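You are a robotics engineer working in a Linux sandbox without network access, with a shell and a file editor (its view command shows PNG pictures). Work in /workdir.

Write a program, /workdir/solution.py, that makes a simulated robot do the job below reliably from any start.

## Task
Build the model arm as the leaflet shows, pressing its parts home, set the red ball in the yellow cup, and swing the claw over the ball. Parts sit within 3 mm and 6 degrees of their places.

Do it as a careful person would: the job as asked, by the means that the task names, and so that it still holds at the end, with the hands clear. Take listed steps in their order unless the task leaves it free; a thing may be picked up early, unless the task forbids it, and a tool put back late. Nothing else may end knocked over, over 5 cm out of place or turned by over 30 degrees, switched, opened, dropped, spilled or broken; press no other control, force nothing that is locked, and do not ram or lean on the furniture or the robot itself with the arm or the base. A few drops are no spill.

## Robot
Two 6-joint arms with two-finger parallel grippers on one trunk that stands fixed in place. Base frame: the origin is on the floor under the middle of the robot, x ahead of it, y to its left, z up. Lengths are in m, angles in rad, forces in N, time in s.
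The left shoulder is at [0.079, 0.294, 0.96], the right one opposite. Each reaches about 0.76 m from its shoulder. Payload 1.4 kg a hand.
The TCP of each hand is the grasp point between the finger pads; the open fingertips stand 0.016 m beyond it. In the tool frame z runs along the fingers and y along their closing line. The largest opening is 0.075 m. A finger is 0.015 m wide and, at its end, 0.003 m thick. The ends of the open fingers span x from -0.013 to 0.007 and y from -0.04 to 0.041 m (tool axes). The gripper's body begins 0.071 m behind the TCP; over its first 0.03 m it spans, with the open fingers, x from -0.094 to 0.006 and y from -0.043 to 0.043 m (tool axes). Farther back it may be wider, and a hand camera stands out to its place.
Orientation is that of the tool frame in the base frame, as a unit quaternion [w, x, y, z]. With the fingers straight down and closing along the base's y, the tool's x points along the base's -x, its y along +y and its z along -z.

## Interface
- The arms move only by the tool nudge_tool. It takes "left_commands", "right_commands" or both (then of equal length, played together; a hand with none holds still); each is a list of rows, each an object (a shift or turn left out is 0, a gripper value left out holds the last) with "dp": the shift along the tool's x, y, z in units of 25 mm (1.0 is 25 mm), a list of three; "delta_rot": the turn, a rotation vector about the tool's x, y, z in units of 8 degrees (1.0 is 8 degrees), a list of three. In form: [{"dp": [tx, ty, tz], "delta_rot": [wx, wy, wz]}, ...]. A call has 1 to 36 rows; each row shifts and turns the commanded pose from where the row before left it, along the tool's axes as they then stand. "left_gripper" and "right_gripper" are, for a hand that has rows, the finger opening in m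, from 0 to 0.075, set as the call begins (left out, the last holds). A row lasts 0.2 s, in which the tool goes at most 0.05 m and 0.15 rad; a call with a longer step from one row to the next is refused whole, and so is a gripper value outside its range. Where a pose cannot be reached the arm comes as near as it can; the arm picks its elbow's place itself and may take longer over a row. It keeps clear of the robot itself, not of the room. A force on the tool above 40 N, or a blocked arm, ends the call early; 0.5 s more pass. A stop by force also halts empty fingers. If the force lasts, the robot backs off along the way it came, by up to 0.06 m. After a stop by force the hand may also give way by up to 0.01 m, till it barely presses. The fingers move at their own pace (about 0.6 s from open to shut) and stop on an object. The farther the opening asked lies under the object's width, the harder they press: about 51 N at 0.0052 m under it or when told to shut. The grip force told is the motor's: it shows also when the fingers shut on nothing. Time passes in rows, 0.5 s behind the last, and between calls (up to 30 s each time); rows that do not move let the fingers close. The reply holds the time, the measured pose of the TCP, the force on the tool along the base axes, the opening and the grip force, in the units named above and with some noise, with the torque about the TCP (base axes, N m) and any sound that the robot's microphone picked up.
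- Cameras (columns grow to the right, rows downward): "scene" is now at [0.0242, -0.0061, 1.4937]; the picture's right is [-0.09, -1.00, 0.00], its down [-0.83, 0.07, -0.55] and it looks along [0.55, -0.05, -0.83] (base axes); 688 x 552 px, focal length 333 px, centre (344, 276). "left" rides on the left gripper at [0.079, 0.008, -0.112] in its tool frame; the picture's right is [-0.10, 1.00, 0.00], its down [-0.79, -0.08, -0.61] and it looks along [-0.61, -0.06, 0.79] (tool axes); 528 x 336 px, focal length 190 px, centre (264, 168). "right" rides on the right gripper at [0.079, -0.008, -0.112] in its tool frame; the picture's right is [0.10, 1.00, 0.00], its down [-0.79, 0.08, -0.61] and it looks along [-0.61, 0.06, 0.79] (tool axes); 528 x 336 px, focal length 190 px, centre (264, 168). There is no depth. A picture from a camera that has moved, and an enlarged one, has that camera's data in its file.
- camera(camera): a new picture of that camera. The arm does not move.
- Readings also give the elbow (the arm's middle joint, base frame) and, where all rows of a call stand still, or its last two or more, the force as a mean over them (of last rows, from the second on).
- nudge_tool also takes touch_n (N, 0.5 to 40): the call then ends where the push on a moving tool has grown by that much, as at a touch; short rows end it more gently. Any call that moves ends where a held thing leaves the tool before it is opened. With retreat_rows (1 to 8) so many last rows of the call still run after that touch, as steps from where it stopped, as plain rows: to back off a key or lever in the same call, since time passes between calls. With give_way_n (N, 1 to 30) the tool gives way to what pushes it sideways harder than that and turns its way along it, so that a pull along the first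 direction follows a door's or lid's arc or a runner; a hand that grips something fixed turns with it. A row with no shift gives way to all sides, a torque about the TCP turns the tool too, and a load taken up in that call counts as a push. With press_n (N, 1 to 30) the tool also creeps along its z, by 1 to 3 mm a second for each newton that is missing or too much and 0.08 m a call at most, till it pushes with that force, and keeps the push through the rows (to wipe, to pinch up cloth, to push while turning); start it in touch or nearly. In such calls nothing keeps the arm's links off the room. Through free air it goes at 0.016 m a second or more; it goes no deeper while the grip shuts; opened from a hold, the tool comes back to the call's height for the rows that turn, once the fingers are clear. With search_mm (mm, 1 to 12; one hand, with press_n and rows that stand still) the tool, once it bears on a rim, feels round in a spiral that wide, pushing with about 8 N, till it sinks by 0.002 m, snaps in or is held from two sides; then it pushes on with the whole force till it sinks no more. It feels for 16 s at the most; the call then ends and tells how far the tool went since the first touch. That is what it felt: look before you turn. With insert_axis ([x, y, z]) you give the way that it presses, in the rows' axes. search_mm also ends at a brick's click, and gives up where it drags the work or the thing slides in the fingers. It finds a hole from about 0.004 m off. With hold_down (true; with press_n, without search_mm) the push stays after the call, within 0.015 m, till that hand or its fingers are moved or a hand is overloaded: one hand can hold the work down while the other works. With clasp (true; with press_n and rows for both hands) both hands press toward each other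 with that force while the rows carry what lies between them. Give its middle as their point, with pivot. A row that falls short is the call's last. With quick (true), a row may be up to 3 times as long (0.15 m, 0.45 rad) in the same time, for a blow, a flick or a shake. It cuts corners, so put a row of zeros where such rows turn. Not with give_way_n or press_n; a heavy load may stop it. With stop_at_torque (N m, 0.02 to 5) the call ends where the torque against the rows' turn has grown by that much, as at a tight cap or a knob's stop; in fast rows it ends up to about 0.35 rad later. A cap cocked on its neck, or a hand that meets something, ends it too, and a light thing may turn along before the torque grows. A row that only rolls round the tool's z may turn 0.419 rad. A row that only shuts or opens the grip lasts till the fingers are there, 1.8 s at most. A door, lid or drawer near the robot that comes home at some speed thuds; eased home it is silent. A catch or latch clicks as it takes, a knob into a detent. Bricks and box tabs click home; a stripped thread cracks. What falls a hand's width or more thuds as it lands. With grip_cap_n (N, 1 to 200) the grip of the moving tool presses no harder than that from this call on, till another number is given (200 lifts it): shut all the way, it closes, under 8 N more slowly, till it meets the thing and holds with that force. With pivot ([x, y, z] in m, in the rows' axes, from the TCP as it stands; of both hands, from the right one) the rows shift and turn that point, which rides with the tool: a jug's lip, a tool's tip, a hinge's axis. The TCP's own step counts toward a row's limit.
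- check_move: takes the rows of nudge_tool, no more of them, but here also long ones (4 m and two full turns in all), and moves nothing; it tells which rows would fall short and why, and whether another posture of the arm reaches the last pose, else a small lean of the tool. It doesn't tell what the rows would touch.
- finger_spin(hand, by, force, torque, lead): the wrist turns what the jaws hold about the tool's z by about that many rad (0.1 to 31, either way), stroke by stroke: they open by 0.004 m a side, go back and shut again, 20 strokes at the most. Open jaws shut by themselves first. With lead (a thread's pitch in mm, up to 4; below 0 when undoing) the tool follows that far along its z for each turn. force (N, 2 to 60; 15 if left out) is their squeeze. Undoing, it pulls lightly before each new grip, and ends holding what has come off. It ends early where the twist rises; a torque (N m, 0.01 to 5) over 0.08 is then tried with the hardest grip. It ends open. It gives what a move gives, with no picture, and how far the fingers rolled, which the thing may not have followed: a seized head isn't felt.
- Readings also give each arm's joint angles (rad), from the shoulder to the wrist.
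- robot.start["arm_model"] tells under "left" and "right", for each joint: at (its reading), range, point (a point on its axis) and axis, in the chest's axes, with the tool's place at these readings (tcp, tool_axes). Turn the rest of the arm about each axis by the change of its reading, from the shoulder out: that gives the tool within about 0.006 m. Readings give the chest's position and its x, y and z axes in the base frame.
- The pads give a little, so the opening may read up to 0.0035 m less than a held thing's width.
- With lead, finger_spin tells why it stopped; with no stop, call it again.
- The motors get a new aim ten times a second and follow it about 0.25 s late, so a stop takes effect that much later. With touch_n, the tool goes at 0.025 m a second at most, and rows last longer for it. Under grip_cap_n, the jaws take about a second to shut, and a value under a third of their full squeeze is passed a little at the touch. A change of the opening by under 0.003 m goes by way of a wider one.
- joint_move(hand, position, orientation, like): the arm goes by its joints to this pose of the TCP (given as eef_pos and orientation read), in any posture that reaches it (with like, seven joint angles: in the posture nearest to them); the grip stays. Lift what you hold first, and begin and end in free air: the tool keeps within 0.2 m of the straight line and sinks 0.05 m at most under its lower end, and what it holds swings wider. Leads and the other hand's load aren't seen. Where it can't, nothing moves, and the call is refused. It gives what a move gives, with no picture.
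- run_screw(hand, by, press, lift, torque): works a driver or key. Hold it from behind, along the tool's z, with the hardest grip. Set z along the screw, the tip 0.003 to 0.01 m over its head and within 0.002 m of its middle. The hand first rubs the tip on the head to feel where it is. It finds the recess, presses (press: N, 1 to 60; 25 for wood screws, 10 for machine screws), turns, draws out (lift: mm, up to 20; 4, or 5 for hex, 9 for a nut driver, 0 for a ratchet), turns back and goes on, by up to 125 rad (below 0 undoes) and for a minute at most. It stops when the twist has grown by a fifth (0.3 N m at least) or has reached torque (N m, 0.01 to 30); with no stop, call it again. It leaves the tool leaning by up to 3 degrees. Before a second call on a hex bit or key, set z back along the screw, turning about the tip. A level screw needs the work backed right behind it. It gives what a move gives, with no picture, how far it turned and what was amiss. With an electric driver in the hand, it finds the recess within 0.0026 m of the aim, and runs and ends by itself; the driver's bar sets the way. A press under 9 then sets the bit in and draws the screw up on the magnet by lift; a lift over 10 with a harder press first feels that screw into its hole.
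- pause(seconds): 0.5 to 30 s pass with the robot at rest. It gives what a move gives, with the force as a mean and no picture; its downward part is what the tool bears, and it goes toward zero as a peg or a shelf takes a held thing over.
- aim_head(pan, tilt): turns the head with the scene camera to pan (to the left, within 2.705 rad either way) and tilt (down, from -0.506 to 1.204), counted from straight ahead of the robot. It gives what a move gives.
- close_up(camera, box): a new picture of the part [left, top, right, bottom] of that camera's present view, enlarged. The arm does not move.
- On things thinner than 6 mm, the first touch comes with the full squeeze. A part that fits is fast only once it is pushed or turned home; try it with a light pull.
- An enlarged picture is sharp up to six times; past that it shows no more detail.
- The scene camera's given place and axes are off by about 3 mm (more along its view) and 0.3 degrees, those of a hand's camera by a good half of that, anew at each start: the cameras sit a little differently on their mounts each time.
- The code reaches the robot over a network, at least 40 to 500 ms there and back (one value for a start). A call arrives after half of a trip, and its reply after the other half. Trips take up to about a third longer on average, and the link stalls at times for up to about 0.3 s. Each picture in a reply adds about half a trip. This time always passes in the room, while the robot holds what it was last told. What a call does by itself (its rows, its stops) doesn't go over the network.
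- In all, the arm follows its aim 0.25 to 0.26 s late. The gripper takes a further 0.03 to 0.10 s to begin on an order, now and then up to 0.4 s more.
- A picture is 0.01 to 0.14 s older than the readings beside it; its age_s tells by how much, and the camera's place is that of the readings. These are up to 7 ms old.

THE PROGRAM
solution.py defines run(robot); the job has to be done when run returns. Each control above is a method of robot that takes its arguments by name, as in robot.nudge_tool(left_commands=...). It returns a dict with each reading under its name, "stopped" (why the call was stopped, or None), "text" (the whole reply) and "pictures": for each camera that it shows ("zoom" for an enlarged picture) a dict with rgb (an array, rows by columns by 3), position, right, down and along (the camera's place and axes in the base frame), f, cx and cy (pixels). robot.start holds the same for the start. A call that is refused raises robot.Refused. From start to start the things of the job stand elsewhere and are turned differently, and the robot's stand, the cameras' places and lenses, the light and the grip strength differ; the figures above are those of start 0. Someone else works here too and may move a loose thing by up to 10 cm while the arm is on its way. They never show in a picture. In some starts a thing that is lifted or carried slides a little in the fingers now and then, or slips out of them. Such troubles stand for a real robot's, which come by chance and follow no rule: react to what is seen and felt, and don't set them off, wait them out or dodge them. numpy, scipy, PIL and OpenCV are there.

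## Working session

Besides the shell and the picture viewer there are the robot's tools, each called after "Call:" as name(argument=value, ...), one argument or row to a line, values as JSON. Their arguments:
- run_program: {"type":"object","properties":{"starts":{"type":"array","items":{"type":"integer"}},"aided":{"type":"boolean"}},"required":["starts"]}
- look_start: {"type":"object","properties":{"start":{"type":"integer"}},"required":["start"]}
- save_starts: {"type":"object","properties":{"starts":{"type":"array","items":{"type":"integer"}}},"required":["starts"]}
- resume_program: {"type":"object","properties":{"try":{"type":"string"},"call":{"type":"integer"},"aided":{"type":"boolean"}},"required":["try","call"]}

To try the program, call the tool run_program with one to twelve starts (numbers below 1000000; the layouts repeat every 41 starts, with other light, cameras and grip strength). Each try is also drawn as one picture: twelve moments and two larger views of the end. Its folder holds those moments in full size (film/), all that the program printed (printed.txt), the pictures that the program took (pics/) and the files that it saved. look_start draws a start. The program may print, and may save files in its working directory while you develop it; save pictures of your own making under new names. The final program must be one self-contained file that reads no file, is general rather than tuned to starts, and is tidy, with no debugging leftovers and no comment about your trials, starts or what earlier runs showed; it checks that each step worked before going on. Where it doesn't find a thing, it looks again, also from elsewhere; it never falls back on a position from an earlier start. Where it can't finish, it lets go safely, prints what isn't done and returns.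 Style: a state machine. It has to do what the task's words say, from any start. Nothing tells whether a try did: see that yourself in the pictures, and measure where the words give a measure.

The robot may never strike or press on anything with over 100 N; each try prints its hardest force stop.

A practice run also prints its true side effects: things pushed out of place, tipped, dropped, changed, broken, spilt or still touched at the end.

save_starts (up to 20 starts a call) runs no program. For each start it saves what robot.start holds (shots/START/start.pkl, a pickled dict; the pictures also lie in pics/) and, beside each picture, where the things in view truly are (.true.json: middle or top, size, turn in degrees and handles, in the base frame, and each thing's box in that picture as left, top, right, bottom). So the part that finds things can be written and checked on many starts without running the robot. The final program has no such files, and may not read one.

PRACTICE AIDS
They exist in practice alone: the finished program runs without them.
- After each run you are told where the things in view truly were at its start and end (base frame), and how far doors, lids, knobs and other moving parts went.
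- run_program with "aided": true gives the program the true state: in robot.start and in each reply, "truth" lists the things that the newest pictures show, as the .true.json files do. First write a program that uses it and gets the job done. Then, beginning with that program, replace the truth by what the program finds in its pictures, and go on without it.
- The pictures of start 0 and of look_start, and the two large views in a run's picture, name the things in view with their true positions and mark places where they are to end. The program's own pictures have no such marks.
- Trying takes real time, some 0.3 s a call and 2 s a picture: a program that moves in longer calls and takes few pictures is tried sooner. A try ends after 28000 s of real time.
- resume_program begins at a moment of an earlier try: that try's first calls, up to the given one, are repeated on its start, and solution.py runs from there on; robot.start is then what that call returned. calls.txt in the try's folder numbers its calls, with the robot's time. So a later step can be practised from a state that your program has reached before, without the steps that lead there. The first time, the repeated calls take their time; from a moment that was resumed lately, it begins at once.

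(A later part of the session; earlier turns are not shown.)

```bash
cd /workdir && cat src/a_geometry.py src/b_shapes.py
```

```text
import itertools

import cv2
import numpy as np
from scipy.spatial import ConvexHull

cv2.setNumThreads(1)

MM = 0.001
DEG = np.pi / 180
EX, EY, EZ = np.eye(3)


# ---------------------------------------------------------------------------------------------
# Poses
# ---------------------------------------------------------------------------------------------

def rot(vector):
    """Rotation matrix of a rotation vector."""
    return cv2.Rodrigues(np.asarray(vector, float))[0]


def rotvec(matrix):
    """Rotation vector of a rotation matrix."""
    skew = np.array([matrix[2, 1] - matrix[1, 2], matrix[0, 2] - matrix[2, 0],
                     matrix[1, 0] - matrix[0, 1]]) / 2
    sine, cosine = np.linalg.norm(skew), (np.trace(matrix) - 1) / 2
    if cosine < -0.99:
        return cv2.Rodrigues(np.ascontiguousarray(matrix))[0].ravel()
    return skew * np.arctan2(sine, cosine) / max(sine, 1e-12)


def pose(place=(0, 0, 0), turn=None):
    T = np.eye(4)
    T[:3, 3] = place
    if turn is not None:
        T[:3, :3] = turn
    return T


def flat_pose(x, y, z, yaw=0.0):
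    return pose((x, y, z), rot(EZ * yaw))


def inverse(T):
    return pose(-T[:3, :3].T @ T[:3, 3], T[:3, :3].T)


def apply(T, points):
    return np.asarray(points) @ T[:3, :3].T + T[:3, 3]


def shifted(T, by):
    return pose(by) @ T


def twist(step, centre):
    """The motion that shifts by step[:3] and turns by step[3:] about centre."""
    turn = rot(step[3:])
    return pose(centre - turn @ centre + step[:3], turn)


def gap(A, B):
    """Shift and turn, in base axes, that lead from pose A to pose B."""
    return np.r_[B[:3, 3] - A[:3, 3], rotvec(B[:3, :3] @ A[:3, :3].T)]


def between(A, B, share):
    step = gap(A, B) * share
    return pose(A[:3, 3] + step[:3], rot(step[3:]) @ A[:3, :3])


def unit(vectors):
    return vectors / np.maximum(np.linalg.norm(vectors, axis=-1, keepdims=True), 1e-12)


def norm(vector):
    return float(np.linalg.norm(vector))


def yaw_of(T):
    return np.arctan2(T[1, 0], T[0, 0])


# ---------------------------------------------------------------------------------------------
# Shapes: convex solids with sampled edges, and flat marks on their faces
# ---------------------------------------------------------------------------------------------

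COLOURS = {
    "white": (215, 210, 200), "grey": (90, 88, 85), "slate": (75, 79, 83), "black": (28, 27, 27),
    "silver": (140, 140, 140), "steel": (150, 158, 170), "orange": (215, 95, 30),
    "blue": (35, 55, 125), "green": (35, 115, 50), "yellow": (205, 150, 25), "red": (200, 30, 30),
    "beige": (190, 172, 135), "screen": (145, 165, 125), "dot": (45, 45, 45), "amber": (140, 95, 12),
}
DESK_COLOUR = (178, 162, 135)
SIDE_VIEW = np.array([EX, EZ, -EY]).T


def ring(x, y, radius, corners=24):
    """Polygon that stands for a circle."""
    angles = np.arange(corners) * 2 * np.pi / corners
    radius = radius * 2 / (1 + np.cos(np.pi / corners))
    return np.c_[x + radius * np.cos(angles), y + radius * np.sin(angles)]


def rectangle(x0, x1, y0, y1):
    return np.array([(x0, y0), (x1, y0), (x1, y1), (x0, y1)], float)


def skin_of(solid):
    """Points along the edges of a solid, each with the radius that it stands for."""
    corners = solid["corners"]
    touches = corners @ solid["normals"].T > solid["offsets"] - solid["fillet"] - 1e-6
    if len(corners) > 16:
        points = corners[::3] if solid["radius"] > 12 * MM else corners[::6]
    else:
        points, step = [corners], np.clip(solid["radius"] / 5, 4 * MM, 12 * MM)
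        for i, j in zip(*np.nonzero(np.triu(touches.astype(int) @ touches.T >= 2, 1))):
            points.append(np.linspace(corners[i], corners[j], int(norm(corners[i] - corners[j]) / step) + 2)[1:-1])
        points = np.concatenate(points)
    return np.c_[points, np.full(len(points), solid["fillet"])]


class Shape:
    """A rigid thing. It is described in mm and kept in m."""

    def __init__(self, spacing=2.0):
        self.spacing = spacing
        self.solids = []
        self.rows = []
        self.ball = 0.0

    def edge(self, start, end, normals, fillet, kind, colour):
        count = int(norm(end - start) / self.spacing + 1.137)
        for share in (np.arange(count) + 0.5) / count:
            self.rows.append(np.r_[(start + share * (end - start)) * MM, unit(end - start), normals[0],
                                   normals[1], fillet * MM, kind, len(self.solids), COLOURS[colour]])

    def solid(self, corners, normals, fillet, colour):
        corners = np.asarray(corners) * MM
        middle = (corners.min(0) + corners.max(0)) / 2
        self.solids.append({
            "normals": normals, "offsets": (corners @ normals.T).max(0) + fillet * MM,
            "middle": middle, "radius": np.linalg.norm(corners - middle, axis=1).max() + fillet * MM,
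            "corners": corners, "fillet": fillet * MM, "colour": COLOURS[colour]})

    def hull(self, corners, colour):
        """A solid that hides and blocks, but whose edges are not looked for."""
        normals = np.unique(ConvexHull(corners).equations[:, :3].round(5), axis=0)
        self.solid(corners, normals, 0.0, colour)

    def prism(self, polygon, low, high, colour, fillet=0.0, axes=np.eye(3), seams=()):
        """A counter-clockwise convex polygon drawn out along the third of the axes.

        The sides named in seams join another solid, and have no edges of their own.
        """
        polygon = np.asarray(polygon, float)
        sides = unit(np.roll(polygon, -1, 0) - polygon)[:, ::-1] * (1, -1)
        before = np.roll(sides, 1, 0)
        polygon = polygon - fillet * (sides + before) / (1 + (sides * before).sum(1))[:, None]
        foot, top = (np.c_[polygon, np.full(len(polygon), z)] @ axes.T
                     for z in (low + fillet, high - fillet))
        sides, up = sides @ axes[:, :2].T, axes[:, 2]
        for i in range(len(polygon)):
            j = (i + 1) % len(polygon)
            if i not in seams:
                self.edge(foot[i], foot[j], (sides[i], -up), fillet, SHARP, colour)
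                self.edge(top[i], top[j], (sides[i], up), fillet, SHARP, colour)
            if i not in seams and (i - 1) % len(polygon) not in seams:
                kind = SMOOTH if sides[i] @ sides[i - 1] > 0.85 else SHARP
                self.edge(foot[i], top[i], (sides[i - 1], sides[i]), fillet, kind, colour)
        normals = np.r_[sides, [up, -up]]
        if fillet >= 1:
            normals = np.r_[normals, unit(np.r_[sides + up, sides - up, sides + np.roll(sides, 1, 0)])]
        self.solid(np.r_[foot, top], normals, fillet, colour)

    def box(self, x0, x1, y0, y1, z0, z1, colour, fillet=0.0):
        self.prism(rectangle(x0, x1, y0, y1), z0, z1, colour, fillet)

    def peg(self, x, y, z, height=10.0, radius=2.5):
        self.prism(ring(x, y, radius, 12), z - 1.5, z + height, "black", 1.5)

    def mark(self, polygon, level, colour, axes=np.eye(3), side=1):
        """A flat mark on a face that looks along (or, with side -1, against) the third axis."""
        corners = np.c_[polygon, np.full(len(polygon), side * level)] @ axes.T
        corners = corners[::side]
        for start, end in zip(corners, np.roll(corners, -1, 0)):
            self.edge(start, end, (side * axes[:, 2],) * 2, 0.0, MARK, colour)

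    def side_marks(self, places, level, radius=2.5, colour="black"):
        for (x, z), side in itertools.product(places, (1, -1)):
            self.mark(ring(x, z, radius, 10), level, colour, SIDE_VIEW, side)

    def done(self):
        self.edges = np.array(self.rows).reshape(-1, 18)
        corners = np.concatenate([solid["corners"] for solid in self.solids])
        self.middle = (corners.min(0) + corners.max(0)) / 2
        self.radius = max(norm(s["middle"] - self.middle) + s["radius"] for s in self.solids)
        self.skin = np.concatenate([skin_of(solid) for solid in self.solids])
        return self

    def resting(self, up):
        """The pose with the given direction up, on the plane z = 0 and with the middle over the origin."""
        up = unit(np.array(up, float))
        turn = rot(unit(np.cross(up + 1e-9 * EX, EZ)) * np.arccos(up[2]))
        return pose(-turn @ self.middle * (1, 1, 0) - EZ * (self.skin[:, :3] @ up - self.skin[:, 3]).min(), turn)

    def cast(self, origin, rays):
        """Distance to the first hit of each unit ray from origin, and the solid that it hits."""
        depth, which = np.full(len(rays), np.inf), np.full(len(rays), -1)
        for index, solid in enumerate(self.solids):
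            towards = solid["middle"] - origin
            near = np.flatnonzero(towards @ towards - (rays @ towards) ** 2 < solid["radius"] ** 2)
            if not len(near):
                continue
            slope = rays[near] @ solid["normals"].T
            reach = (solid["offsets"] - solid["normals"] @ origin) / np.where(slope == 0, 1e-12, slope)
            enter = np.where(slope < 0, reach, 0).max(1)
            hit = (enter < np.where(slope >= 0, reach, np.inf).min(1)) & (enter < depth[near])
            depth[near[hit]], which[near[hit]] = enter[hit], index
        return depth, which

    def distance(self, points):
        """Lower bound of the distance from each point to the shape, below zero inside."""
        return np.min([(points @ s["normals"].T - s["offsets"]).max(1) for s in self.solids], axis=0)

    def contour(self, eye):
        """The edge samples that can show from eye: rows of the table, points and outward normals."""
        table = self.edges
        if self.ball:
            sight = unit(eye - self.middle)
            across = unit(np.cross(sight, (0.3, 0.5, 0.1)))
            circle = ring(0, 0, 1, 60) @ np.array([across, np.cross(sight, across)])
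            sine = self.ball / norm(eye - self.middle)
            out = unit(circle) * np.sqrt(1 - sine ** 2) + sight * sine
            table = np.zeros((60, 18))
            table[:, 12:14], table[:, 15:] = (self.ball, SMOOTH), self.solids[0]["colour"]
            return table, self.middle + self.ball * out, out, np.ones(60, bool)
        sight = unit(eye - table[:, :3])
        first, second = (table[:, 6:9] * sight).sum(1), (table[:, 9:12] * sight).sum(1)
        rim = (first > 0) != (second > 0)
        keep = rim | ((np.minimum(first, second) > 0.12) & (table[:, 13] != SMOOTH))
        table, sight, rim = table[keep], sight[keep], rim[keep]
        mean = unit(table[:, 6:9] + table[:, 9:12])
        out = unit(np.cross(table[:, 3:6], sight))
        out *= np.where(rim & ((out * mean).sum(1) < 0), -1, 1)[:, None]
        return table, table[:, :3] + table[:, 12:13] * np.where(rim[:, None], out, mean), out, rim


SHARP, SMOOTH, MARK = 0, 1, 2


class Body:
    """A shape at a pose."""

    def __init__(self, name, shape, T=None):
        self.name, self.shape, self.T = name, shape, T

    @property
    def middle(self):
        return apply(self.T, self.shape.middle)

    def at(self, T):
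        return Body(self.name, self.shape, T)




def skin(body):
    return apply(body.T, body.shape.skin[:, :3])
```

```bash
cd /workdir && cat src/c_parts.py
```

```text
# ---------------------------------------------------------------------------------------------
# The kit. Each part has its origin under the middle of its holes, and x along the boom.
# ---------------------------------------------------------------------------------------------

PEG_HEIGHT = 10 * MM
FLAT_VIEW = np.array([EY, EZ, EX]).T
JAW_OUTSIDE = [(9, 14.6), (25.6, 8.1), (36.8, -9.6), (36.1, -31.4), (22.7, -50.6)]
JAW_INSIDE = [(9, 2.1), (19.4, -1.9), (26.2, -13.7), (27.4, -29.8), (18.6, -49)]


def motor(hub):
    shape = Shape()
    shape.box(-30, 30, -14, 14, 0, 15.3, "grey", 1.2)
    shape.box(-29, 29, -13.5, 13.5, 14.3, 32, "white", 3.7)
    shape.prism(ring(15, 18, 11.5), -15, 15, hub, 0.3, SIDE_VIEW)
    shape.side_marks([(15, 18)], 15, 3, "dot")
    shape.side_marks([(x, 6.8) for x in (-23, -15, -7)], 14)
    for x in (-11, 11) if hub == "orange" else ():
        shape.peg(x, 0, 32)
    return shape.done()


def controller():
    shape = Shape()
    shape.box(-24, 24, -38, 38, 0, 16.1, "grey", 1.2)
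    shape.box(-24, 24, -38, 38, 16.1, 32, "white", 2.8)
    shape.mark(rectangle(-17.8, 17.8, 3.5, 29.7), 32, "grey")
    shape.mark(rectangle(-4.8, 4.8, -13.8, -4.2), 32, "orange")
    shape.mark(rectangle(-4.8, 4.8, -23.8, -18.9), 32, "grey")
    shape.mark([(8.8, -13.8), (16.9, -9), (8.8, -4.2)], 32, "silver")
    shape.mark([(-8.8, -4.2), (-16.9, -9), (-8.8, -13.8)], 32, "silver")
    return shape.done()


def strut():
    shape = Shape()
    shape.box(-24, 24, -12, 12, 0, 13, "grey", 1)
    shape.box(9, 41, -11, 11, 67.5, 75, "silver", 1)
    shape.prism([(-21.5, 10), (0.3, 10), (36.7, 68), (14.7, 68)], -10, 10, "white", 0, SIDE_VIEW)
    shape.side_marks([(-4.1 + 5.05 * i, 20.2 + 8.1 * i) for i in range(6)], 10)
    shape.peg(17, 0, 75)
    shape.peg(33, 0, 75)
    return shape.done()


def boom():
    shape = Shape()
    shape.box(-66, 122, -10, 10, 0, 15, "white", 0.6)
    shape.box(122, 148, -22, 22, 0, 15, "orange", 0.8)
    shape.side_marks([(x, 7.5) for x in range(-58, 120, 10) if abs(x) > 13], 10)
    shape.peg(-50, 0, 15, 29)
    shape.peg(8, 0, 15)
    shape.peg(32, 0, 15)
    for x, y in itertools.product((129, 141), (-13, 13)):
        shape.peg(x, y, 15, radius=2.25)
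    return shape.done()


def cup():
    shape = Shape()
    shape.prism(ring(0, 0, 20, 36), 0, 20, "yellow", 0.5)
    shape.mark(ring(0, 0, 15, 36), 20, "amber")
    return shape.done()


def weight():
    shape = Shape()
    shape.prism(ring(0, 0, 15, 36), 0, 11, "steel", 0.5)
    shape.mark(ring(0, 0, 4, 16), 11, "grey")
    return shape.done()


def jaw():
    shape = Shape()
    shape.box(-12, 12, -9, 9, 0, 16, "silver", 0.8)
    for x in (-6, 6):
        shape.mark(ring(x, 0, 2.8, 12), 0, "dot", side=-1)
    for i in range(4):
        shape.prism([JAW_OUTSIDE[i], JAW_INSIDE[i], JAW_INSIDE[i + 1], JAW_OUTSIDE[i + 1]], -6, 6,
                    "silver", 0, FLAT_VIEW, (0, 2) if i < 3 else (0,))
    return shape.done()


def ball():
    shape = Shape()
    shape.ball = 26 * MM
    shape.solid([(0, 0, 26)], unit(np.array([p for p in itertools.product((-1, -0.4, 0, 0.4, 1), repeat=3)
                                             if np.abs(p).max() == 1])), 26, "red")
    return shape.done()


def base():
    shape = Shape(3)
    shape.box(-150, 150, -80, 80, 0, 14, "slate", 1.5)
    for x, y in itertools.product(range(-140, 141, 10), (-74.5, 74.5)):
        shape.mark(ring(x, y, 2, 8), 14, "black")
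    for x, y in ((-119, 24), (-119, -24), (8, -50), (48, -50)):
        shape.peg(x, y, 14)
    shape.peg(115, 0, 14, 7.6, 4.8)
    shape.prism(ring(-45, 0, 35.2, 36), 14, 20.5, "black")
    return shape.done()


def turntable():
    shape = Shape()
    shape.prism(ring(0, 0, 33, 48), -5.3, 0, "silver", 0.6)
    shape.peg(-16, 0, 0)
    shape.peg(16, 0, 0)
    shape.mark([(21, -6.5), (31.4, 0), (21, 6.5)], 0, "orange")
    return shape.done()


def board():
    """The parts board, with its origin on its floor."""
    shape = Shape(4)
    shape.hull(list(itertools.product((-192, 192), (-97, 97), (-5, 0))), "beige")
    for side in (-1, 1):
        shape.prism(rectangle(-188, 188, side * 98.5 - 2, side * 98.5 + 2), -5, 2.7, "beige", 1.5, seams=(1, 3))
        shape.prism(rectangle(side * 193.2 - 2, side * 193.2 + 2, -93, 93), -5, 2.7, "beige", 1.5, seams=(0, 2))
    shape.box(139.2, 164.8, 13.8, 58.2, 0, 52, "beige", 0.6)
    for x, y in itertools.product((146, 158), (23, 49)):
        shape.peg(x, y, 52, radius=2.25)
    return shape.done()


def leaflet():
    """The leaflet, with its origin at the middle of its foot. Only its lowest pictures are matched."""
    shape = Shape(6)
    sheet = rot(EX * 61 * DEG)
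    shape.prism(rectangle(-210, 210, 2, 130), -4, 0, "white", 0, sheet, seams=(2,))
    shape.hull(np.array(list(itertools.product((-210, 210), (130, 300), (-4, 0)))) @ sheet.T, "white")
    shape.mark(rectangle(105.6, 197, 23, 73), 0, "black", sheet)
    for left in (-201.6, 0):
        shape.mark(rectangle(left, left + 100.8, 9, 98), 0, "white", sheet)
    return shape.done()


def finger():
    """The finger on the tool's +y side, with its pad in the plane y = 0."""
    shape = Shape(3)
    sections = [(16, -4, 4.5, 3), (0, -13, 6, 6), (-22, -29, 7, 12), (-45, -55, 7, 20), (-59, -86, 7, 25),
                (-71, -88, 7, 25)]
    for pair in zip(sections, sections[1:]):
        shape.hull([(x, y, z) for z, back, front, thick in pair for x in (back, front) for y in (0, thick)],
                   "black")
    return shape.done()


def blocks(*boxes):
    shape = Shape()
    for box in boxes:
        shape.hull(list(itertools.product(box[:2], box[2:4], box[4:])), "black")
    return shape.done()


FINGER = finger()
PALM = blocks((-94, 6, -48, 48, -92, -64), (-88, -14, -31, 31, -135, -92), (-80, -8, -36, 36, -205, -135))
CAMERA = blocks((-14, 80, -12, 12, -130, -116), (66, 100, -22, 22, -138, -104))


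def gripper(T, opening):
    """The bodies of a gripper; the last one is its camera."""
    return [Body("finger", FINGER, T @ pose(EY * opening / 2)),
            Body("finger", FINGER, T @ pose(-EY * opening / 2, np.diag([1.0, -1, 1]))),
            Body("palm", PALM, T), Body("camera", CAMERA, T)]


class Grasp:
    """A pose of the tool in a part's frame."""

    def __init__(self, T, width, cost, fits):
        self.T, self.width, self.cost, self.fits = T, width, cost, fits


def grasps(centre, across, width, depth, cost=0.0, down=-EZ, most=50, fits=True):
    """Grasps about one closing line, with the fingertips depth (mm) beyond its centre.

    Those that fit leave the part free to be pressed onto its pegs.
    """
    found = []
    for side, tilt in itertools.product((1, -1), range(-most, most + 1, 10)):
        y = side * unit(np.array(across, float))
        z = rot(y * tilt * DEG) @ down
        x = np.cross(y, z)
        place = (np.array(centre) + z * (depth - 16) + x) * MM
        found.append(Grasp(pose(place, np.array([x, y, z]).T), width * MM, cost + (tilt / 35) ** 2, fits))
    return found


def motor_grasps():
    return grasps((-4, 0, 17), EY, 27, 12) + grasps((0, 0, 14), EX, 60, 9, 1.0)


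def jaw_grasps():
    found = grasps((0, -1, 9.5), EX, 24, 6, most=60)
    for side in (1, -1):
        for i in range(4):
            outside, inside = (np.array(edge[i:i + 2], float) for edge in (JAW_OUTSIDE, JAW_INSIDE))
            along = unit(outside[1] - outside[0] + inside[1] - inside[0])
            across = np.array([0, -along[1], along[0]])
            width = abs((outside.mean(0) - inside.mean(0)) @ across[1:])
            found += grasps((0, *(outside.mean(0) + inside.mean(0)) / 2), across, width, 6, (1.0, 0.0, 0.3, 1.2)[i],
                            side * EX, 30, False)
    return found


class Kind:
    """A sort of part: its shape, its grasps, and the turns that leave it the same."""

    def __init__(self, shape, holds=(), turns=1, ups=(EZ,)):
        self.shape, self.holds = shape, holds
        self.rests = [shape.resting(up) for up in ups]
        self.turns = [flat_pose(0, 0, 0, 2 * np.pi * i / turns) for i in range(turns)]
        self.outlines = {}


FALLEN_MOTOR = [EZ, EY, -EY, (0.25, 0, 1), (-0.25, 0, 1), (0, 0.25, 1), (0, -0.25, 1), -EZ]
LYING_JAW = [(-1, -0.2, 0.01), (1, -0.2, 0.01), (0, -0.84, -0.55), (0, 0.86, 0.51)]
LEANING_JAW = [(side, y, z) for side in (-1, 1) for y, z in ((0.15, 0), (0, 0.4), (0, -0.4), (0.7, 0.3), (-0.6, -0.2))]
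KINDS = {
    "base": Kind(base()), "turntable": Kind(turntable()), "leaflet": Kind(leaflet()), "board": Kind(board()),
    "ball": Kind(ball(), grasps((0, 0, 26), EY, 52, 11, most=40)[:9], 18),
    "cup": Kind(cup(), grasps((0, 0, 11), EY, 40, 8, most=40)[:9], 18, [EZ, -EZ, EX]),
    "controller": Kind(controller(), grasps((0, 0, 18), EX, 48, 13), 1, [EZ, -EZ, EX, -EX]),
    "boom": Kind(boom(), grasps((0, 0, 8.5), EY, 20, 6) + grasps((45, 0, 8.5), EY, 20, 6, fits=False)
                 + grasps((95, 0, 8.5), EY, 20, 6, 0.7, fits=False), 1, [EZ, (0.06, 1, 0), (0.06, -1, 0)]),
    "strut": Kind(strut(), grasps((5, 0, 35), EY, 20, 12) + grasps((0, 0, 7.5), EX, 48, 5, 1.0)
                  + grasps((25, 0, 71), EX, 32, 5, 1.5, fits=False)
                  + grasps((25, 0, 70), EY, 22, 10, 0.5, fits=False), 1, [EZ, EY, -EY]),
    "orange": Kind(motor("orange"), motor_grasps(), 1, FALLEN_MOTOR[:-1]),
    "blue": Kind(motor("blue"), motor_grasps(), 1, FALLEN_MOTOR),
    "green": Kind(motor("green"), motor_grasps(), 1, FALLEN_MOTOR),
    "weight": Kind(weight(), grasps((0, 0, 6), EY, 30, 4.5, most=40)[:9], 18, [EZ, EX]),
    "jaw": Kind(jaw(), jaw_grasps(), 1, LYING_JAW + LEANING_JAW),
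}
STAND_SEATS = [flat_pose(152 * MM, 49 * MM, 52 * MM), flat_pose(152 * MM, 23 * MM, 52 * MM, np.pi)]


class Step:
    """A part's place in the model: the thing that carries it and its pose there (mm, degrees)."""

    def __init__(self, name, kind, parent, x, y, z, yaw=0, travel=10):
        self.name, self.kind, self.parent = name, kind, parent
        self.seat, self.travel = flat_pose(x * MM, y * MM, z * MM, yaw * DEG), travel * MM


TURNTABLE_AXIS = flat_pose(-45 * MM, 0, 25.8 * MM)
STEPS = [
    Step("cup", "cup", "base", 115, 0, 14, travel=8),
    Step("blue motor", "blue", "base", 28, -50, 14),
    Step("controller", "controller", "base", -119, 0, 14),
    Step("orange motor", "orange", "turntable", 0, 0, 0),
    Step("strut", "strut", "orange motor", 0, 0, 32),
    Step("boom", "boom", "strut", 25, 0, 75),
    Step("lower counterweight", "weight", "boom", -50, 0, 15, travel=29),
    Step("upper counterweight", "weight", "boom", -50, 0, 26, travel=18),
    Step("green motor", "green", "boom", 20, 0, 15),
    Step("left jaw", "jaw", "boom", 135, 13, 15),
    Step("right jaw", "jaw", "boom", 135, -13, 15, 180),
    Step("ball", "ball", "cup", 0, 0, 15.2, travel=5),
]
```

```bash
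cd /workdir && cat src/d_vision.py src/e_kinematics.py
```

```text
# ---------------------------------------------------------------------------------------------
# Vision: matching the edges of shapes with the edges in a picture
# ---------------------------------------------------------------------------------------------

class View:
    """A picture with its camera; T is the camera's pose."""

    def __init__(self, picture):
        self.rgb = np.asarray(picture["rgb"], np.uint8)
        axes = np.array([picture["right"], picture["down"], picture["along"]], float).T
        left, _, right = np.linalg.svd(axes)
        self.T = pose(picture["position"], left @ right)
        self.f = picture["f"]
        self.centre = np.array([picture["cx"], picture["cy"]]) - 0.5
        self.size = np.array(self.rgb.shape[1::-1])

    @property
    def eye(self):
        return self.T[:3, 3]

    def project(self, points):
        local = (points - self.eye) @ self.T[:3, :3]
        return self.centre + self.f * local[..., :2] / np.maximum(local[..., 2:], 1e-3)

    def rays(self, pixels):
        flat = (pixels - self.centre) / self.f
        return unit(np.concatenate([flat, np.ones_like(flat[..., :1])], -1)) @ self.T[:3, :3].T

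    def on_plane(self, pixels, height):
        rays = self.rays(np.asarray(pixels, float))
        return self.eye + rays * (height - self.eye[2]) / np.minimum(rays[..., 2:], -1e-3)

    def inside(self, pixels, margin=0):
        return ((pixels >= margin) & (pixels <= self.size - 1 - margin)).all(-1)

    def sample(self, pixels):
        """Colours at a two-dimensional array of pixels."""
        return cv2.remap(self.rgb, pixels.astype(np.float32), None, cv2.INTER_LINEAR,
                         borderMode=cv2.BORDER_REPLICATE).astype(np.float32)

    def cast(self, bodies, pixels):
        """Distance, colour and index of the body that each pixel should show."""
        rays = self.rays(pixels)
        depth, owner = np.full(len(rays), np.inf), np.full(len(rays), -1)
        colour = np.tile(np.array(DESK_COLOUR, float), (len(rays), 1))
        for index, body in enumerate(bodies):
            towards = body.middle - self.eye
            near = np.flatnonzero(towards @ towards - (rays @ towards) ** 2 < body.shape.radius ** 2)
            if len(near):
                reach, which = body.shape.cast(apply(inverse(body.T), self.eye), rays[near] @ body.T[:3, :3])
                hit = reach < depth[near]
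                depth[near[hit]], owner[near[hit]] = reach[hit], index
                colour[near[hit]] = np.array([s["colour"] for s in body.shape.solids])[which[hit]]
        return depth, colour, owner


class Outline:
    """The visible edge samples of some bodies, with the change of colour expected across each."""

    def __init__(self, view, bodies, others=(), most=900, clip=True):
        parts = []
        for index, body in enumerate(bodies):
            table, points, out, rim = body.shape.contour(apply(inverse(body.T), view.eye))
            parts.append(np.c_[apply(body.T, points), out @ body.T[:3, :3].T, rim, table[:, 12:],
                               np.full(len(rim), index), np.arange(len(rim))])
        rows = np.concatenate(parts)
        ahead = (rows[:, :3] - view.eye) @ view.T[:3, 2] > 0.03
        rows = rows[ahead & (view.inside(view.project(rows[:, :3]), 3) | (not clip))]
        if len(rows) > 2 * most:
            rows = rows[np.random.default_rng(0).permutation(len(rows))[:2 * most]]
        points, out, rim, mark = rows[:, :3], rows[:, 3:6], rows[:, 6] > 0, rows[:, 8] == MARK
        pixels = view.project(points)
        normals = unit(view.project(points + 1e-4 * out) - pixels)
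        reach = np.linalg.norm(points - view.eye, axis=1)
        aside = np.clip(0.9 * MM * view.f / reach, 1.5, 4)[:, None] * normals
        depth, colour, owner = view.cast(list(bodies) + list(others), np.r_[pixels - aside, pixels + aside])
        depth, colour, owner = depth.reshape(2, -1), colour.reshape(2, -1, 3), owner.reshape(2, -1)
        slack = np.choose(rows[:, 8].astype(int), [3.5 * MM + 2 * rows[:, 7], 9 * MM + rows[:, 7], 6 * MM])
        seen = (depth > reach - slack).all(0) & (owner[0] == rows[:, 13])
        seen &= mark | (colour[0] == rows[:, 10:13]).all(1)
        seen &= ~mark | ((owner[1] == rows[:, 13]) & (colour[0] == colour[1]).all(1)
                         & (np.abs(depth.mean(0) - reach) < 0.7 * MM))
        change = np.log(colour[1] + 20) - np.log(rows[:, 10:13] + 20)
        size = np.linalg.norm(change, axis=1)
        flush = (size == 0) & (np.abs(depth[1] - reach) < slack)
        seen &= ~(flush & (rim | (rows[:, 7] > 2 * MM)))
        self.points, self.out, self.pixels, self.normals = points[seen], out[seen], pixels[seen], normals[seen]
        self.body, self.row = rows[seen, 13].astype(int), rows[seen, 14].astype(int)
        self.signed = size[seen] > 0.62
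        self.change = unit(change[seen])
        self.weight = np.where(mark, 1.0, np.where(flush, 0.3, np.where(size > 0.62, 0.7, 0.4)))[seen]

    def __len__(self):
        return len(self.points)

    def candidates(self, view, reach):
        """Offsets and strengths of the best three edges on a short line across each sample."""
        steps = np.arange(-reach - 2, reach + 3)
        line = self.pixels[:, None] + steps[None, :, None] * self.normals[:, None]
        along = self.normals[:, None, ::-1] * (1, -1)
        profile = (view.sample(line - along) + view.sample(line) + view.sample(line + along)) / 3
        slope = profile[:, 2:] - profile[:, :-2]
        slope[:, 1:-1] = 0.25 * slope[:, :-2] + 0.5 * slope[:, 1:-1] + 0.25 * slope[:, 2:]
        score = np.where(self.signed[:, None], np.einsum("ijk,ik->ij", slope, self.change),
                         np.linalg.norm(slope, axis=2))
        before, here, after = score[:, :-2], score[:, 1:-1], score[:, 2:]
        contrast = here / (profile[:, 2:-2].mean(2) + 30)
        strength = np.where((here >= before) & (here > after), np.clip((contrast - 0.04) / 0.16, 0, 1), 0)
        offset = steps[2:-2] + np.clip((after - before) / (4 * here - 2 * before - 2 * after + 1e-6), -1, 1)
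        best = np.argsort(-strength * np.abs(contrast), axis=1)[:, :3]
        return np.take_along_axis(offset, best, 1), np.take_along_axis(strength, best, 1)

    def jacobian(self, view, centre):
        """Pixels that each sample moves along its normal for a twist about centre."""
        local = (self.points - view.eye) @ view.T[:3, :3]
        pull = np.c_[self.normals, -(self.normals * local[:, :2]).sum(1) / local[:, 2]]
        pull = (pull * view.f / local[:, 2:]) @ view.T[:3, :3].T
        return np.c_[pull, np.cross(self.points - centre, pull)]


def spread(shift, turn, axes=np.eye(3)):
    """Information matrix of a pose known to shift (mm) and turn (degrees) along the given axes."""
    sigma = np.r_[np.broadcast_to(shift, 3) * MM, np.broadcast_to(turn, 3) * DEG]
    both = np.kron(np.eye(2), axes)
    return both @ np.diag(sigma ** -2.0) @ both.T


class Fit:
    """The motion that lays bodies onto their pictures, and how well they then match."""

    EDGE_NOISE = 2.0

    def __init__(self, views, bodies, others, centre, prior, reaches=(8, 4, 3), start=np.zeros(6)):
        self.step, self.centre = np.array(start, float), centre
        self.match, self.count, self.information = 0.0, 0, prior
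        self.matches = np.zeros(len(bodies))
        for reach in reaches:
            moved = [body.at(self.motion @ body.T) for body in bodies]
            lines = []
            for view in views:
                outline = Outline(view, moved, others)
                if len(outline):
                    lines.append((outline.jacobian(view, centre + self.step[:3]), outline.weight,
                                  outline.body, *outline.candidates(view, reach)))
            if not lines:
                self.match = 0.0
                return
            self.solve(prior, reach, *map(np.concatenate, zip(*lines)))

    def solve(self, prior, reach, jacobian, weight, body, offsets, strengths):
        change = np.zeros(6)
        for width in np.geomspace(max(reach / 2, 0.8), max(reach / 5, 0.8), 6):
            errors = offsets - (jacobian @ change)[:, None]
            belief = strengths * np.exp(-0.5 * (errors / width) ** 2)
            belief *= (weight / (belief.sum(1) + 0.2) / self.EDGE_NOISE ** 2)[:, None]
            self.information = prior + (jacobian.T * belief.sum(1)) @ jacobian
            change = change + np.linalg.solve(
                self.information, jacobian.T @ (belief * errors).sum(1) - prior @ (self.step + change))
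        self.step = np.r_[self.step[:3] + change[:3], rotvec(rot(change[3:]) @ rot(self.step[3:]))]
        found = weight * (strengths * (np.abs(offsets - (jacobian @ change)[:, None]) < 1.3)).max(1)
        self.match, self.count = found.sum() / weight.sum(), len(weight)
        self.counts = np.bincount(body, weight, len(self.matches))
        self.matches = np.bincount(body, found, len(self.matches)) / (self.counts + 1e-9)

    @property
    def motion(self):
        return twist(self.step, self.centre)


class EdgeMaps:
    """A reduced picture as maps of edge strength, one for each direction and sign."""

    BORDER = 70

    def __init__(self, view, shrink):
        self.shrink = shrink
        small = cv2.GaussianBlur(view.rgb, (0, 0), 0.5 * shrink)[::shrink, ::shrink].astype(np.float32)
        level = cv2.blur(small.mean(2), (3, 3))[..., None] + 30
        across, down = (cv2.Sobel(small, cv2.CV_32F, *order) / (4 * level) for order in ((1, 0), (0, 1)))
        aa, ad, dd = (np.einsum("ijk,ijk->ij", *pair) for pair in ((across, across), (across, down), (down, down)))
        strength = np.clip((np.sqrt(aa + dd) - 0.04) / 0.2, 0, 1)
        across, down = across.sum(2), down.sum(2)
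        self.edges = np.zeros((24, *aa.shape), np.uint8)
        for index in range(8):
            cos, sin = float(np.cos(index * np.pi / 8)), float(np.sin(index * np.pi / 8))
            share = ((cos * cos * aa + 2 * cos * sin * ad + sin * sin * dd) / (aa + dd + 1e-9)) ** 2
            response, brighter = 40 * strength * share * share, across * cos + down * sin > 0
            self.edges[index::8] = response * brighter, response * ~brighter, response
        self.pooled = {}

    def windows(self, pool, radius):
        """The maps in cells of pool steps, less what clutter gives by chance, as square windows."""
        if pool not in self.pooled:
            maps = np.array([cv2.blur(cv2.dilate(edges, np.ones((pool + 1,) * 2)), (pool + 1,) * 2,
                                      anchor=(pool // 2,) * 2)[::pool, ::pool] for edges in self.edges], np.int8)
            clutter = cv2.blur(maps[16:].mean(0), (5, 5))
            maps[:16] -= (0.6 * clutter).astype(np.int8)
            maps[16:] -= clutter.astype(np.int8)
            self.pooled[pool] = np.pad(maps, ((0, 0), (self.BORDER,) * 2, (self.BORDER,) * 2))
        return np.lib.stride_tricks.sliding_window_view(self.pooled[pool], (2 * radius + 1,) * 2, (1, 2))

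    def scores(self, windows, pool, pixels, normals, polarity):
        """Mean edge strength under the samples, for each shift within a window."""
        angle = np.rint(np.arctan2(normals[:, 1], normals[:, 0]) * 8 / np.pi).astype(int)
        channel = np.where(polarity == 0, 16 + angle % 8, (angle + 8 * (polarity < 0)) % 16)
        cells = np.rint(pixels / (self.shrink * pool)).astype(int) + self.BORDER - windows.shape[-1] // 2
        ok = ((cells >= 0) & (cells < windows.shape[2:0:-1])).all(1)
        return windows[channel[ok], cells[ok, 1], cells[ok, 0]].sum(0, dtype=np.int16) / np.float32(40 * len(pixels))


def polarity_of(outline):
    brighter = outline.change.sum(1)
    return np.where(outline.signed & (np.abs(brighter) > 1), np.sign(brighter), 0)


def search_turn(view, bodies, others, angle):
    """The turn about the eye, of up to angle, under which the bodies best meet the picture."""
    outline = Outline(view, bodies, others, most=400)
    if len(outline) < 10:
        return np.zeros(3)
    shrink = max(2, int(angle * view.f / 16))
    radius = int(angle * view.f / shrink) + 1
    maps = EdgeMaps(view, shrink)
    windows = maps.windows(1, radius)
    sight = unit(unit(outline.points - view.eye).mean(0))
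    cells = np.arange(-radius, radius + 1) / radius
    bias = 1 - 0.1 * (cells[:, None] ** 2 + cells ** 2)
    best = (-1.0, None, None)
    for roll in np.linspace(-angle, angle, 2 * int(angle / (2 * DEG)) + 1):
        pixels = view.project(apply(twist(np.r_[0, 0, 0, sight * roll], view.eye), outline.points))
        scores = maps.scores(windows, 1, pixels, outline.normals, polarity_of(outline)) * bias
        row, column = np.unravel_index(scores.argmax(), scores.shape)
        if scores.max() > best[0]:
            best = (scores.max(), roll, np.array([column - radius, row - radius]) * shrink)
    moved = view.rays(view.project(view.eye + sight) + best[2])
    return np.cross(sight, moved) + sight * best[1]




def log_colour(rgb):
    return np.log(np.asarray(rgb) + 20.0)


def colours(view, body, others, count=24):
    """Expected and seen colours over the part of a body that shows, and the share of it that does."""
    corners = view.project(skin(body))
    margin = body.shape.skin[:, 3].max() * view.f / norm(body.middle - view.eye) + 1
    pixels = np.stack(np.meshgrid(*np.linspace(corners.min(0) - margin, corners.max(0) + margin, count).T), -1)
    pixels = pixels.reshape(-1, 2)
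    depth, expected, owner = view.cast([body], pixels)
    shows = (owner == 0) & view.inside(pixels)
    whole = max(shows.sum(), 1)
    if shows.any():
        shows[shows] = view.cast(others, pixels[shows])[0] > depth[shows] - 1 * MM
    seen = view.sample(pixels[:, None])[:, 0]
    return log_colour(expected[shows]), log_colour(seen[shows]), shows.sum() / whole


def likeness(view, body, others, gain):
    """How well the colours in a picture are those of a body, from 0 to 1."""
    expected, seen, share = colours(view, body, others)
    if share < 0.35:
        return 0.0
    error = seen - expected - gain
    light = error.mean(1)
    agree = np.exp(-0.5 * (light / 0.4) ** 2 - 0.5 * ((error - light[:, None]) ** 2).sum(1) / 0.25 ** 2)
    _, group, counts = np.unique(expected.sum(1), return_inverse=True, return_counts=True)
    return np.average(agree, weights=counts[group] ** -0.5) * min(share / 0.75, 1)


def hub_evidence(view, body, others):
    """How strongly the hub of a motor shows in its own colour, where the body has it."""
    expected, seen, _ = colours(view, body, others, 90)
    expected, seen = (c - c.mean(1, keepdims=True) for c in (expected, seen))
    hub = np.linalg.norm(expected, axis=1) > 0.2
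    if hub.sum() < 3 or hub.all():
        return 0.0
    tint = seen[hub] - np.median(seen[~hub], axis=0)
    along = (tint * unit(expected[hub])).sum(1)
    return np.clip(2.2 * along - 1.6 * np.linalg.norm(tint, axis=1), 0, 0.3).sum() / np.sqrt(hub.sum())
# ---------------------------------------------------------------------------------------------
# Kinematics of one arm: turn, shoulder, elbow, wrist pitch, wrist yaw, roll
# ---------------------------------------------------------------------------------------------

class Chain:
    """The six moving joints of an arm, taken from the robot's own description and moved by shift."""

    def __init__(self, start, hand):
        model = start["arm_model"][hand]
        chest = EZ * start["chest position"][2]
        axes, points, limits, T = [], [], [], np.eye(4)
        for axis, point, angle, limit in zip(model["axis"], model["point"], model["at"], model["range"]):
            if any(axis):
                axis, point = unit(np.array(axis)), chest + point
                axes.append(np.round(T[:3, :3] @ axis))
                points.append(apply(T, point))
                limits.append(limit)
                T = T @ twist(np.r_[0, 0, 0, -angle * axis], point)
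        self.axes, self.points, self.limits = np.array(axes), np.array(points), np.array(limits)
        self.home = pose(apply(T, chest + model["tcp"]), np.round(T[:3, :3] @ np.array(model["tool_axes"]).T))
        self.wrist = apply(inverse(self.home), (self.points[5, 0], *self.points[4, 1:]))
        self.lengths = np.diff(self.points[1:5, 2])
        self.forearm = self.points[3] - self.points[2]
        self.shift = np.zeros(3)

    def frames(self, q):
        """The motion of each link away from where it is with all joints at zero."""
        frames = [pose(self.shift)]
        for axis, point, angle in zip(self.axes, self.points, q):
            turn = rot(axis * angle)
            frames.append(frames[-1] @ pose(point - turn @ point, turn))
        return frames

    def forward(self, q):
        return self.frames(q)[-1] @ self.home

    def spine(self, q):
        """Points along the forearm and the wrist."""
        frames = self.frames(q)
        elbow, pitch, yaw = (apply(frames[i], self.points[i]) for i in (2, 3, 4))
        return np.r_[np.linspace(elbow, pitch, 5), [yaw]]

    def jacobian(self, q, point=None):
        frames = self.frames(q)
        point = apply(frames[-1], self.home[:3, 3]) if point is None else point
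        axes = np.array([T[:3, :3] @ axis for T, axis in zip(frames, self.axes)])
        pivots = np.array([apply(T, pivot) for T, pivot in zip(frames, self.points)])
        return np.r_[np.cross(axes, point - pivots).T, axes.T]

    def solve(self, T):
        """Elbow-up joint angles for one or many poses, and the room (rad) left to the nearest limit."""
        along = T[..., :3, 2]
        wrist = T[..., :3, :3] @ self.wrist + T[..., :3, 3] - self.points[0] - self.shift
        heading = np.arctan2(wrist[..., 1], wrist[..., 0])
        cos, sin = np.cos(heading), np.sin(heading)
        outward, sideways = along[..., 0] * cos + along[..., 1] * sin, along[..., 1] * cos - along[..., 0] * sin
        pitch = np.arctan2(-outward, -along[..., 2]) + np.pi
        shoulder = self.points[1] - self.points[0]
        ahead = np.hypot(wrist[..., 0], wrist[..., 1]) - shoulder[0] - self.lengths[2] * np.sin(pitch)
        up = wrist[..., 2] - shoulder[2] - self.lengths[2] * np.cos(pitch)
        upper, lower = self.lengths[0], norm(self.forearm)
        stretch = (ahead ** 2 + up ** 2 - upper ** 2 - lower ** 2) / (2 * upper * lower)
        bend = np.arccos(np.clip(stretch, -1, 1))
        lift = np.arctan2(ahead, up) - np.arctan2(lower * np.sin(bend), upper + lower * np.cos(bend))
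        elbow = bend - np.arctan2(self.forearm[0], self.forearm[2])
        hinge = np.stack([cos * np.cos(pitch), sin * np.cos(pitch), -np.sin(pitch)], -1)
        side = self.home[1, 2]
        roll = np.arctan2(-(hinge * T[..., :3, 1]).sum(-1), (hinge * T[..., :3, 0]).sum(-1))
        q = np.stack([heading * self.axes[0, 2], lift, elbow, pitch - lift - elbow,
                      np.arccos(np.clip(side * sideways, -1, 1)), roll * side * self.axes[5, 1]], -1)
        room = np.minimum(q - self.limits[:, 0], self.limits[:, 1] - q).min(-1)
        room = np.minimum(room, np.minimum(bend - 0.3, np.sin(q[..., 4]) - 0.3))
        return q, np.where(stretch > 1, -stretch, room)
```

```bash
cd /workdir && cat src/f_arm.py src/g_world.py
```

```text
# ---------------------------------------------------------------------------------------------
# One arm: soft joints with friction, whose true angles differ from their readings
# ---------------------------------------------------------------------------------------------

class Trouble(Exception):
    """A step did not go as expected; the text says what was seen or felt."""


class Arm:
    """The error of the readings is tracked by a Kalman filter that pictures from the hand correct.

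    Its state: a lasting and a passing error of each joint, and the shift of the whole arm.
    """

    STIFFNESS = np.array([80, 80, 80, 10, 10, 10.0])
    FRICTION = np.array([11, 33, 17.5, 23, 20, 15]) * 1e-3
    FLEX = np.array([0, 0.03, 0.03, 0.06, 0.12, 0.09])
    PLAY = np.array([0.003, 0, 0, 0, 0, 0])
    LASTING_ERROR = np.array([0.8, 1.0, 1.0, 2.0, 2.0, 2.0]) * DEG
    PASSING_ERROR = np.array([0.25, 0.35, 0.45, 0.9, 0.9, 0.9]) * DEG
    JITTER = np.array([1.0, 1.0, 1.0, 2.5, 2.5, 2.5]) * 1e-3

    def __init__(self, robot, hand):
        self.robot, self.hand = robot, hand
        self.chain = Chain(robot.start, hand)
        self.forget()
        self.sag = np.array([0, -7, 0, 0, 0, 0]) * 1e-3
        self.band = self.FRICTION.copy()
        self.aim = self.read = self.chain.solve(self.told(robot.start))[0]
        self.take(robot.start)
        self.camera = View(robot.start["pictures"][hand])
        self.mount = inverse(self.told(robot.start)) @ self.camera.T
        self.load, self.grip = None, None

    def forget(self):
        self.error, self.chain.shift = np.zeros(15), np.zeros(3)
        self.doubt = np.diag(np.r_[self.LASTING_ERROR, self.PASSING_ERROR, [4 * MM] * 3] ** 2)

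    def told(self, reply):
        w, *axis = reply[self.hand + "_orientation"]
        return pose(reply[self.hand + "_eef_pos"], rot(unit(np.array(axis, float)) * 2 * np.arctan2(norm(axis), w)))

    def take(self, reply):
        self.reply, self.opening = reply, reply[self.hand + "_width"]
        self.note(self.told(reply))

    def note(self, T):
        """Note the pose that the motors tell. The passing error fades with the way gone."""
        self.motors = self.chain.solve(shifted(T, self.chain.shift))[0]
        strain = self.aim - self.motors
        read = self.motors - self.FLEX * strain - self.PLAY * np.tanh(strain / 0.002)
        way = norm(read - self.read)
        keep = np.repeat([1.0, np.exp(-way), 1.0], [6, 6, 3])
        fresh = (1 - np.exp(-2 * way)) * self.PASSING_ERROR ** 2 + min(way / 0.02, 1) * self.JITTER ** 2
        self.error = keep * self.error
        self.doubt = keep[:, None] * self.doubt * keep + np.diag(np.r_[np.zeros(6), fresh, np.zeros(3)])
        self.read = read

    @property
    def offset(self):
        return self.error[:6] + self.error[6:12]

    @property
    def q(self):
        return self.read + self.offset

    @property
    def T(self):
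        return self.chain.forward(self.q)

    @property
    def held(self):
        return self.load.at(self.T @ self.grip)

    def sensitivity(self, point):
        return np.c_[np.tile(self.chain.jacobian(self.q, point), 2), np.eye(6, 3)]

    def scatter(self, point):
        """Covariance of the hand's pose, as a twist about point."""
        slope = self.sensitivity(point)
        return slope @ self.doubt @ slope.T + np.linalg.inv(spread(0.2, 0.05))

    def correct(self, seen, point, covariance):
        """Take in that the hand was seen at a pose, with that covariance about point."""
        scatter = self.scatter(point)
        gain = self.doubt @ self.sensitivity(point).T @ np.linalg.inv(scatter)
        self.doubt = self.doubt - gain @ (scatter - covariance) @ gain.T
        for _ in range(2):
            move = seen @ inverse(self.T)
            self.error = self.error + gain @ np.r_[apply(move, point) - point, rotvec(move[:3, :3])]
            self.chain.shift = self.error[12:]

    def picture(self, box):
        view = View(self.robot.close_up(camera=self.hand, box=box.tolist())["pictures"]["zoom"])
        mount = inverse(self.told(self.reply)) @ view.T
        if norm(gap(self.mount, mount) * (1, 1, 1, 0.15, 0.15, 0.15)) < 1 * MM:
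            self.mount = between(self.mount, mount, 0.2)
        self.note(view.T @ inverse(self.mount))
        view.T = self.T @ self.mount
        return view

    def send(self, aims, opening=None, **options):
        """Play the poses of these joint aims, one row each."""
        rows, last = [], self.chain.forward(self.aim)
        for aim in aims:
            start, end = last, self.chain.forward(aim)
            step = gap(start, end)
            count = int(max(norm(step[:3]) / 0.045, norm(step[3:]) / 0.14)) + 1
            for share in np.arange(1, count + 1) / count:
                here = between(start, end, share)
                local = inverse(last) @ here
                rows.append({"dp": (local[:3, 3] / 0.025).tolist(),
                             "delta_rot": (rotvec(local[:3, :3]) / (8 * DEG)).tolist()})
                last = here
        if opening is not None:
            options[self.hand + "_gripper"] = float(np.clip(opening, 0, 0.075))
        self.aim = aims[-1]
        for first in range(0, len(rows), 36):
            self.take(self.robot.nudge_tool(**{self.hand + "_commands": rows[first:first + 36]}, **options))
            if self.reply["stopped"]:
                self.aim = self.motors
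                break
        return self.reply["stopped"]

    def bounded(self, aim):
        """The aim, drawn back to where the arm can follow it."""
        aim = np.clip(aim, self.chain.limits[:, 0] + 0.01, self.chain.limits[:, 1] - 0.01)
        aim[2] = max(aim[2], 0.42)
        return aim

    def follow(self, path, opening=None, push=None):
        """Go through true joint angles, leading each joint by its friction. push: torques to add."""
        begin = last = self.read
        side = np.clip((self.aim - self.read - self.sag) / self.band, -1, 1)
        run, aims = np.zeros(6), []
        for goal in np.array(path) - self.offset:
            move = np.where(np.abs(goal - last) < 1e-9, 0, goal - last)
            run = np.where(run * move > 0, run + move, move)
            side = np.where(move == 0, 0, np.clip(side + move / 0.0005, -1, 1))
            aims.append(self.bounded(goal + self.sag + self.band * side + (0 if push is None else push / self.STIFFNESS)))
            last = goal
        stopped = self.send(aims + aims[-1:], opening)
        if stopped:
            raise Trouble(f"the {self.hand} arm was stopped: {stopped}")
        if push is None:
            self.learn(side, run, (self.read - begin) * side)

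    def learn(self, side, run, gone):
        """Learn from a free move how far each joint trails its aim."""
        lag = np.clip(self.aim - self.read - self.sag - self.band * side, -0.02, 0.02)
        slid = (np.abs(gone) > 0.0015) & (np.abs(run) > 0.0015)
        stuck = (np.abs(gone) <= 0.0015) & (np.abs(run) > 0.001) & np.array([1, 0, 0, 1, 1, 1], bool)
        change = (np.abs(side) == 1) * (slid * 0.8 * lag + stuck * side * np.clip(np.abs(lag), 0.002, 0.006))
        self.sag = np.clip(self.sag + 0.65 * change, -0.05, 0.05)
        self.band = np.clip(self.band + 0.35 * change * side, 0.5 * self.FRICTION, 1.8 * self.FRICTION)

    def line(self, goal, speed=0.012, start=None):
        """Joint angles along the straight line to a pose."""
        start = self.T if start is None else start
        step = gap(start, goal)
        count = int(max(norm(step[:3]) / speed, norm(step[3:]) / (6 * speed))) + 1
        path, room = self.chain.solve(np.array([between(start, goal, (i + 1) / count) for i in range(count)]))
        if room.min() < -0.08:
            raise Trouble(f"the {self.hand} arm cannot reach that far")
        return path

    def go(self, goal, speed=0.012, opening=None):
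        self.follow(self.line(goal, speed), opening)

    def miss(self, q, goal, local):
        """What is wanting at these joint angles: at a point that rides with the tool, and in turn."""
        T = self.chain.forward(q)
        return np.r_[apply(goal, local) - apply(T, local), gap(T, goal)[3:]]

    def least_move(self, q, goal, local, within, shoulder_free=False):
        """Shoulder and elbow move in jerks, so small errors are left to the other joints."""
        miss = self.miss(q, goal, local) / within
        slope = self.chain.jacobian(q, apply(goal, local)) / within[:, None]
        best = None
        for shoulder, elbow in itertools.product((shoulder_free, True), (False, True)):
            used = np.array([True, shoulder, elbow, True, True, True])
            move = np.zeros(6)
            move[used] = np.linalg.solve(slope[:, used].T @ slope[:, used] + 100 * np.eye(used.sum()),
                                         slope[:, used].T @ miss)
            jerks = np.array([0, shoulder and not shoulder_free, elbow, 0, 0, 0]) * 0.008
            cost = ((miss - slope @ move) ** 2).sum() + 0.05 * ((slope * jerks) ** 2).sum()
            if best is None or cost < best[0]:
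                best = (cost, move)
        return np.where(np.abs(best[1]) < 0.0005, 0, best[1])

    def trim(self, goal, within, tries=3):
        """Bring the tool to a pose by small moves."""
        for _ in range(tries):
            if (np.abs(self.miss(self.q, goal, np.zeros(3))) < within).all():
                return
            self.follow([self.q + self.least_move(self.q, goal, np.zeros(3), within)])

    def dropped(self, q, local, height):
        """The joint angles at which the shoulder alone has brought a point of the tool to a height."""
        q = q.copy()
        for _ in range(2):
            point = apply(self.chain.forward(q), local)
            q[1] += (height - point[2]) / self.chain.jacobian(q, point)[2, 1]
        return q

    def line_up(self, goal, local, within, tries=4):
        """Hover so that the shoulder alone will lower the tool onto a pose. Tells if no move was needed."""
        height = apply(goal, local)[2]
        for attempt in range(tries):
            landed = self.dropped(self.q, local, height)
            if (np.abs(self.miss(landed, goal, local)) < within).all() and apply(self.T, local)[2] < height + 9 * MM:
                return attempt == 0
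            hover = landed + self.least_move(landed, goal, local, within * (1, 1, 0.05, 1, 1, 1), True)
            hover[1] = self.q[1]
            if not 2.5 * MM < apply(self.chain.forward(hover), local)[2] - height < 8.5 * MM:
                hover = self.dropped(hover, local, height + 5.5 * MM)
            self.follow([hover])
        return False

    def press(self, goal, point, force):
        """Lean toward a pose, with a downward force on a point."""
        self.follow([self.chain.solve(goal)[0]], push=self.chain.jacobian(self.q, point)[:3].T @ (-force * EZ))

    def relax(self, opening=None, rows=1):
        """Aim at where the arm is, so that it bears on nothing."""
        self.send([self.bounded(self.read + self.sag)] * rows, opening)

    def jump(self, q):
        """Go by the joints through free air, which also tells exactly what the arm is aiming at."""
        T = shifted(self.chain.forward(q), -self.chain.shift)
        turn = rotvec(T[:3, :3])
        orientation = np.r_[np.cos(norm(turn) / 2), unit(turn) * np.sin(norm(turn) / 2)]
        reply = self.robot.joint_move(hand=self.hand, position=T[:3, 3].tolist(), orientation=orientation.tolist())
        self.aim = np.array(q, float)
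        self.take(reply)
# ---------------------------------------------------------------------------------------------
# What is known of the desk
# ---------------------------------------------------------------------------------------------

class World:
    """The desk's height, the things that lie loose on it, and the model as far as it is built."""

    def __init__(self):
        self.floor = 0.74
        self.loose, self.carried, self.clutter = [], [], []
        self.model = {}

    def missing(self):
        """The kinds of the things that are not accounted for, large ones first."""
        names = ["leaflet", "board"] + [step.kind for step in STEPS]
        for body in self.loose + self.carried + list(self.model.values())[2:]:
            names.remove(body.name)
        return sorted(names, key=list(KINDS).index)

    def bodies(self, without=None):
        return [body for body in self.loose + list(self.model.values()) if body is not without]

    def scene(self, without=None, extra=()):
        return Scene(self.bodies(without) + self.clutter + list(extra), self.floor)

    def tower(self):
        """The turntable and all that turns with it."""
        names = ["turntable"]
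        for step in STEPS:
            if step.parent in names and step.name in self.model:
                names.append(step.name)
        return [self.model[name] for name in names]

    def swing(self):
        """The angle from the cup to the claw, about the turntable's axis."""
        return yaw_of(inverse(self.model["base"].T) @ self.model["turntable"].T)

    def turn_tower(self, motion):
        for body in self.tower():
            body.T = motion @ body.T

    def move_model(self, motion):
        for body in self.model.values():
            body.T = motion @ body.T

    def seat(self, step):
        return self.model[step.parent].T @ step.seat
```

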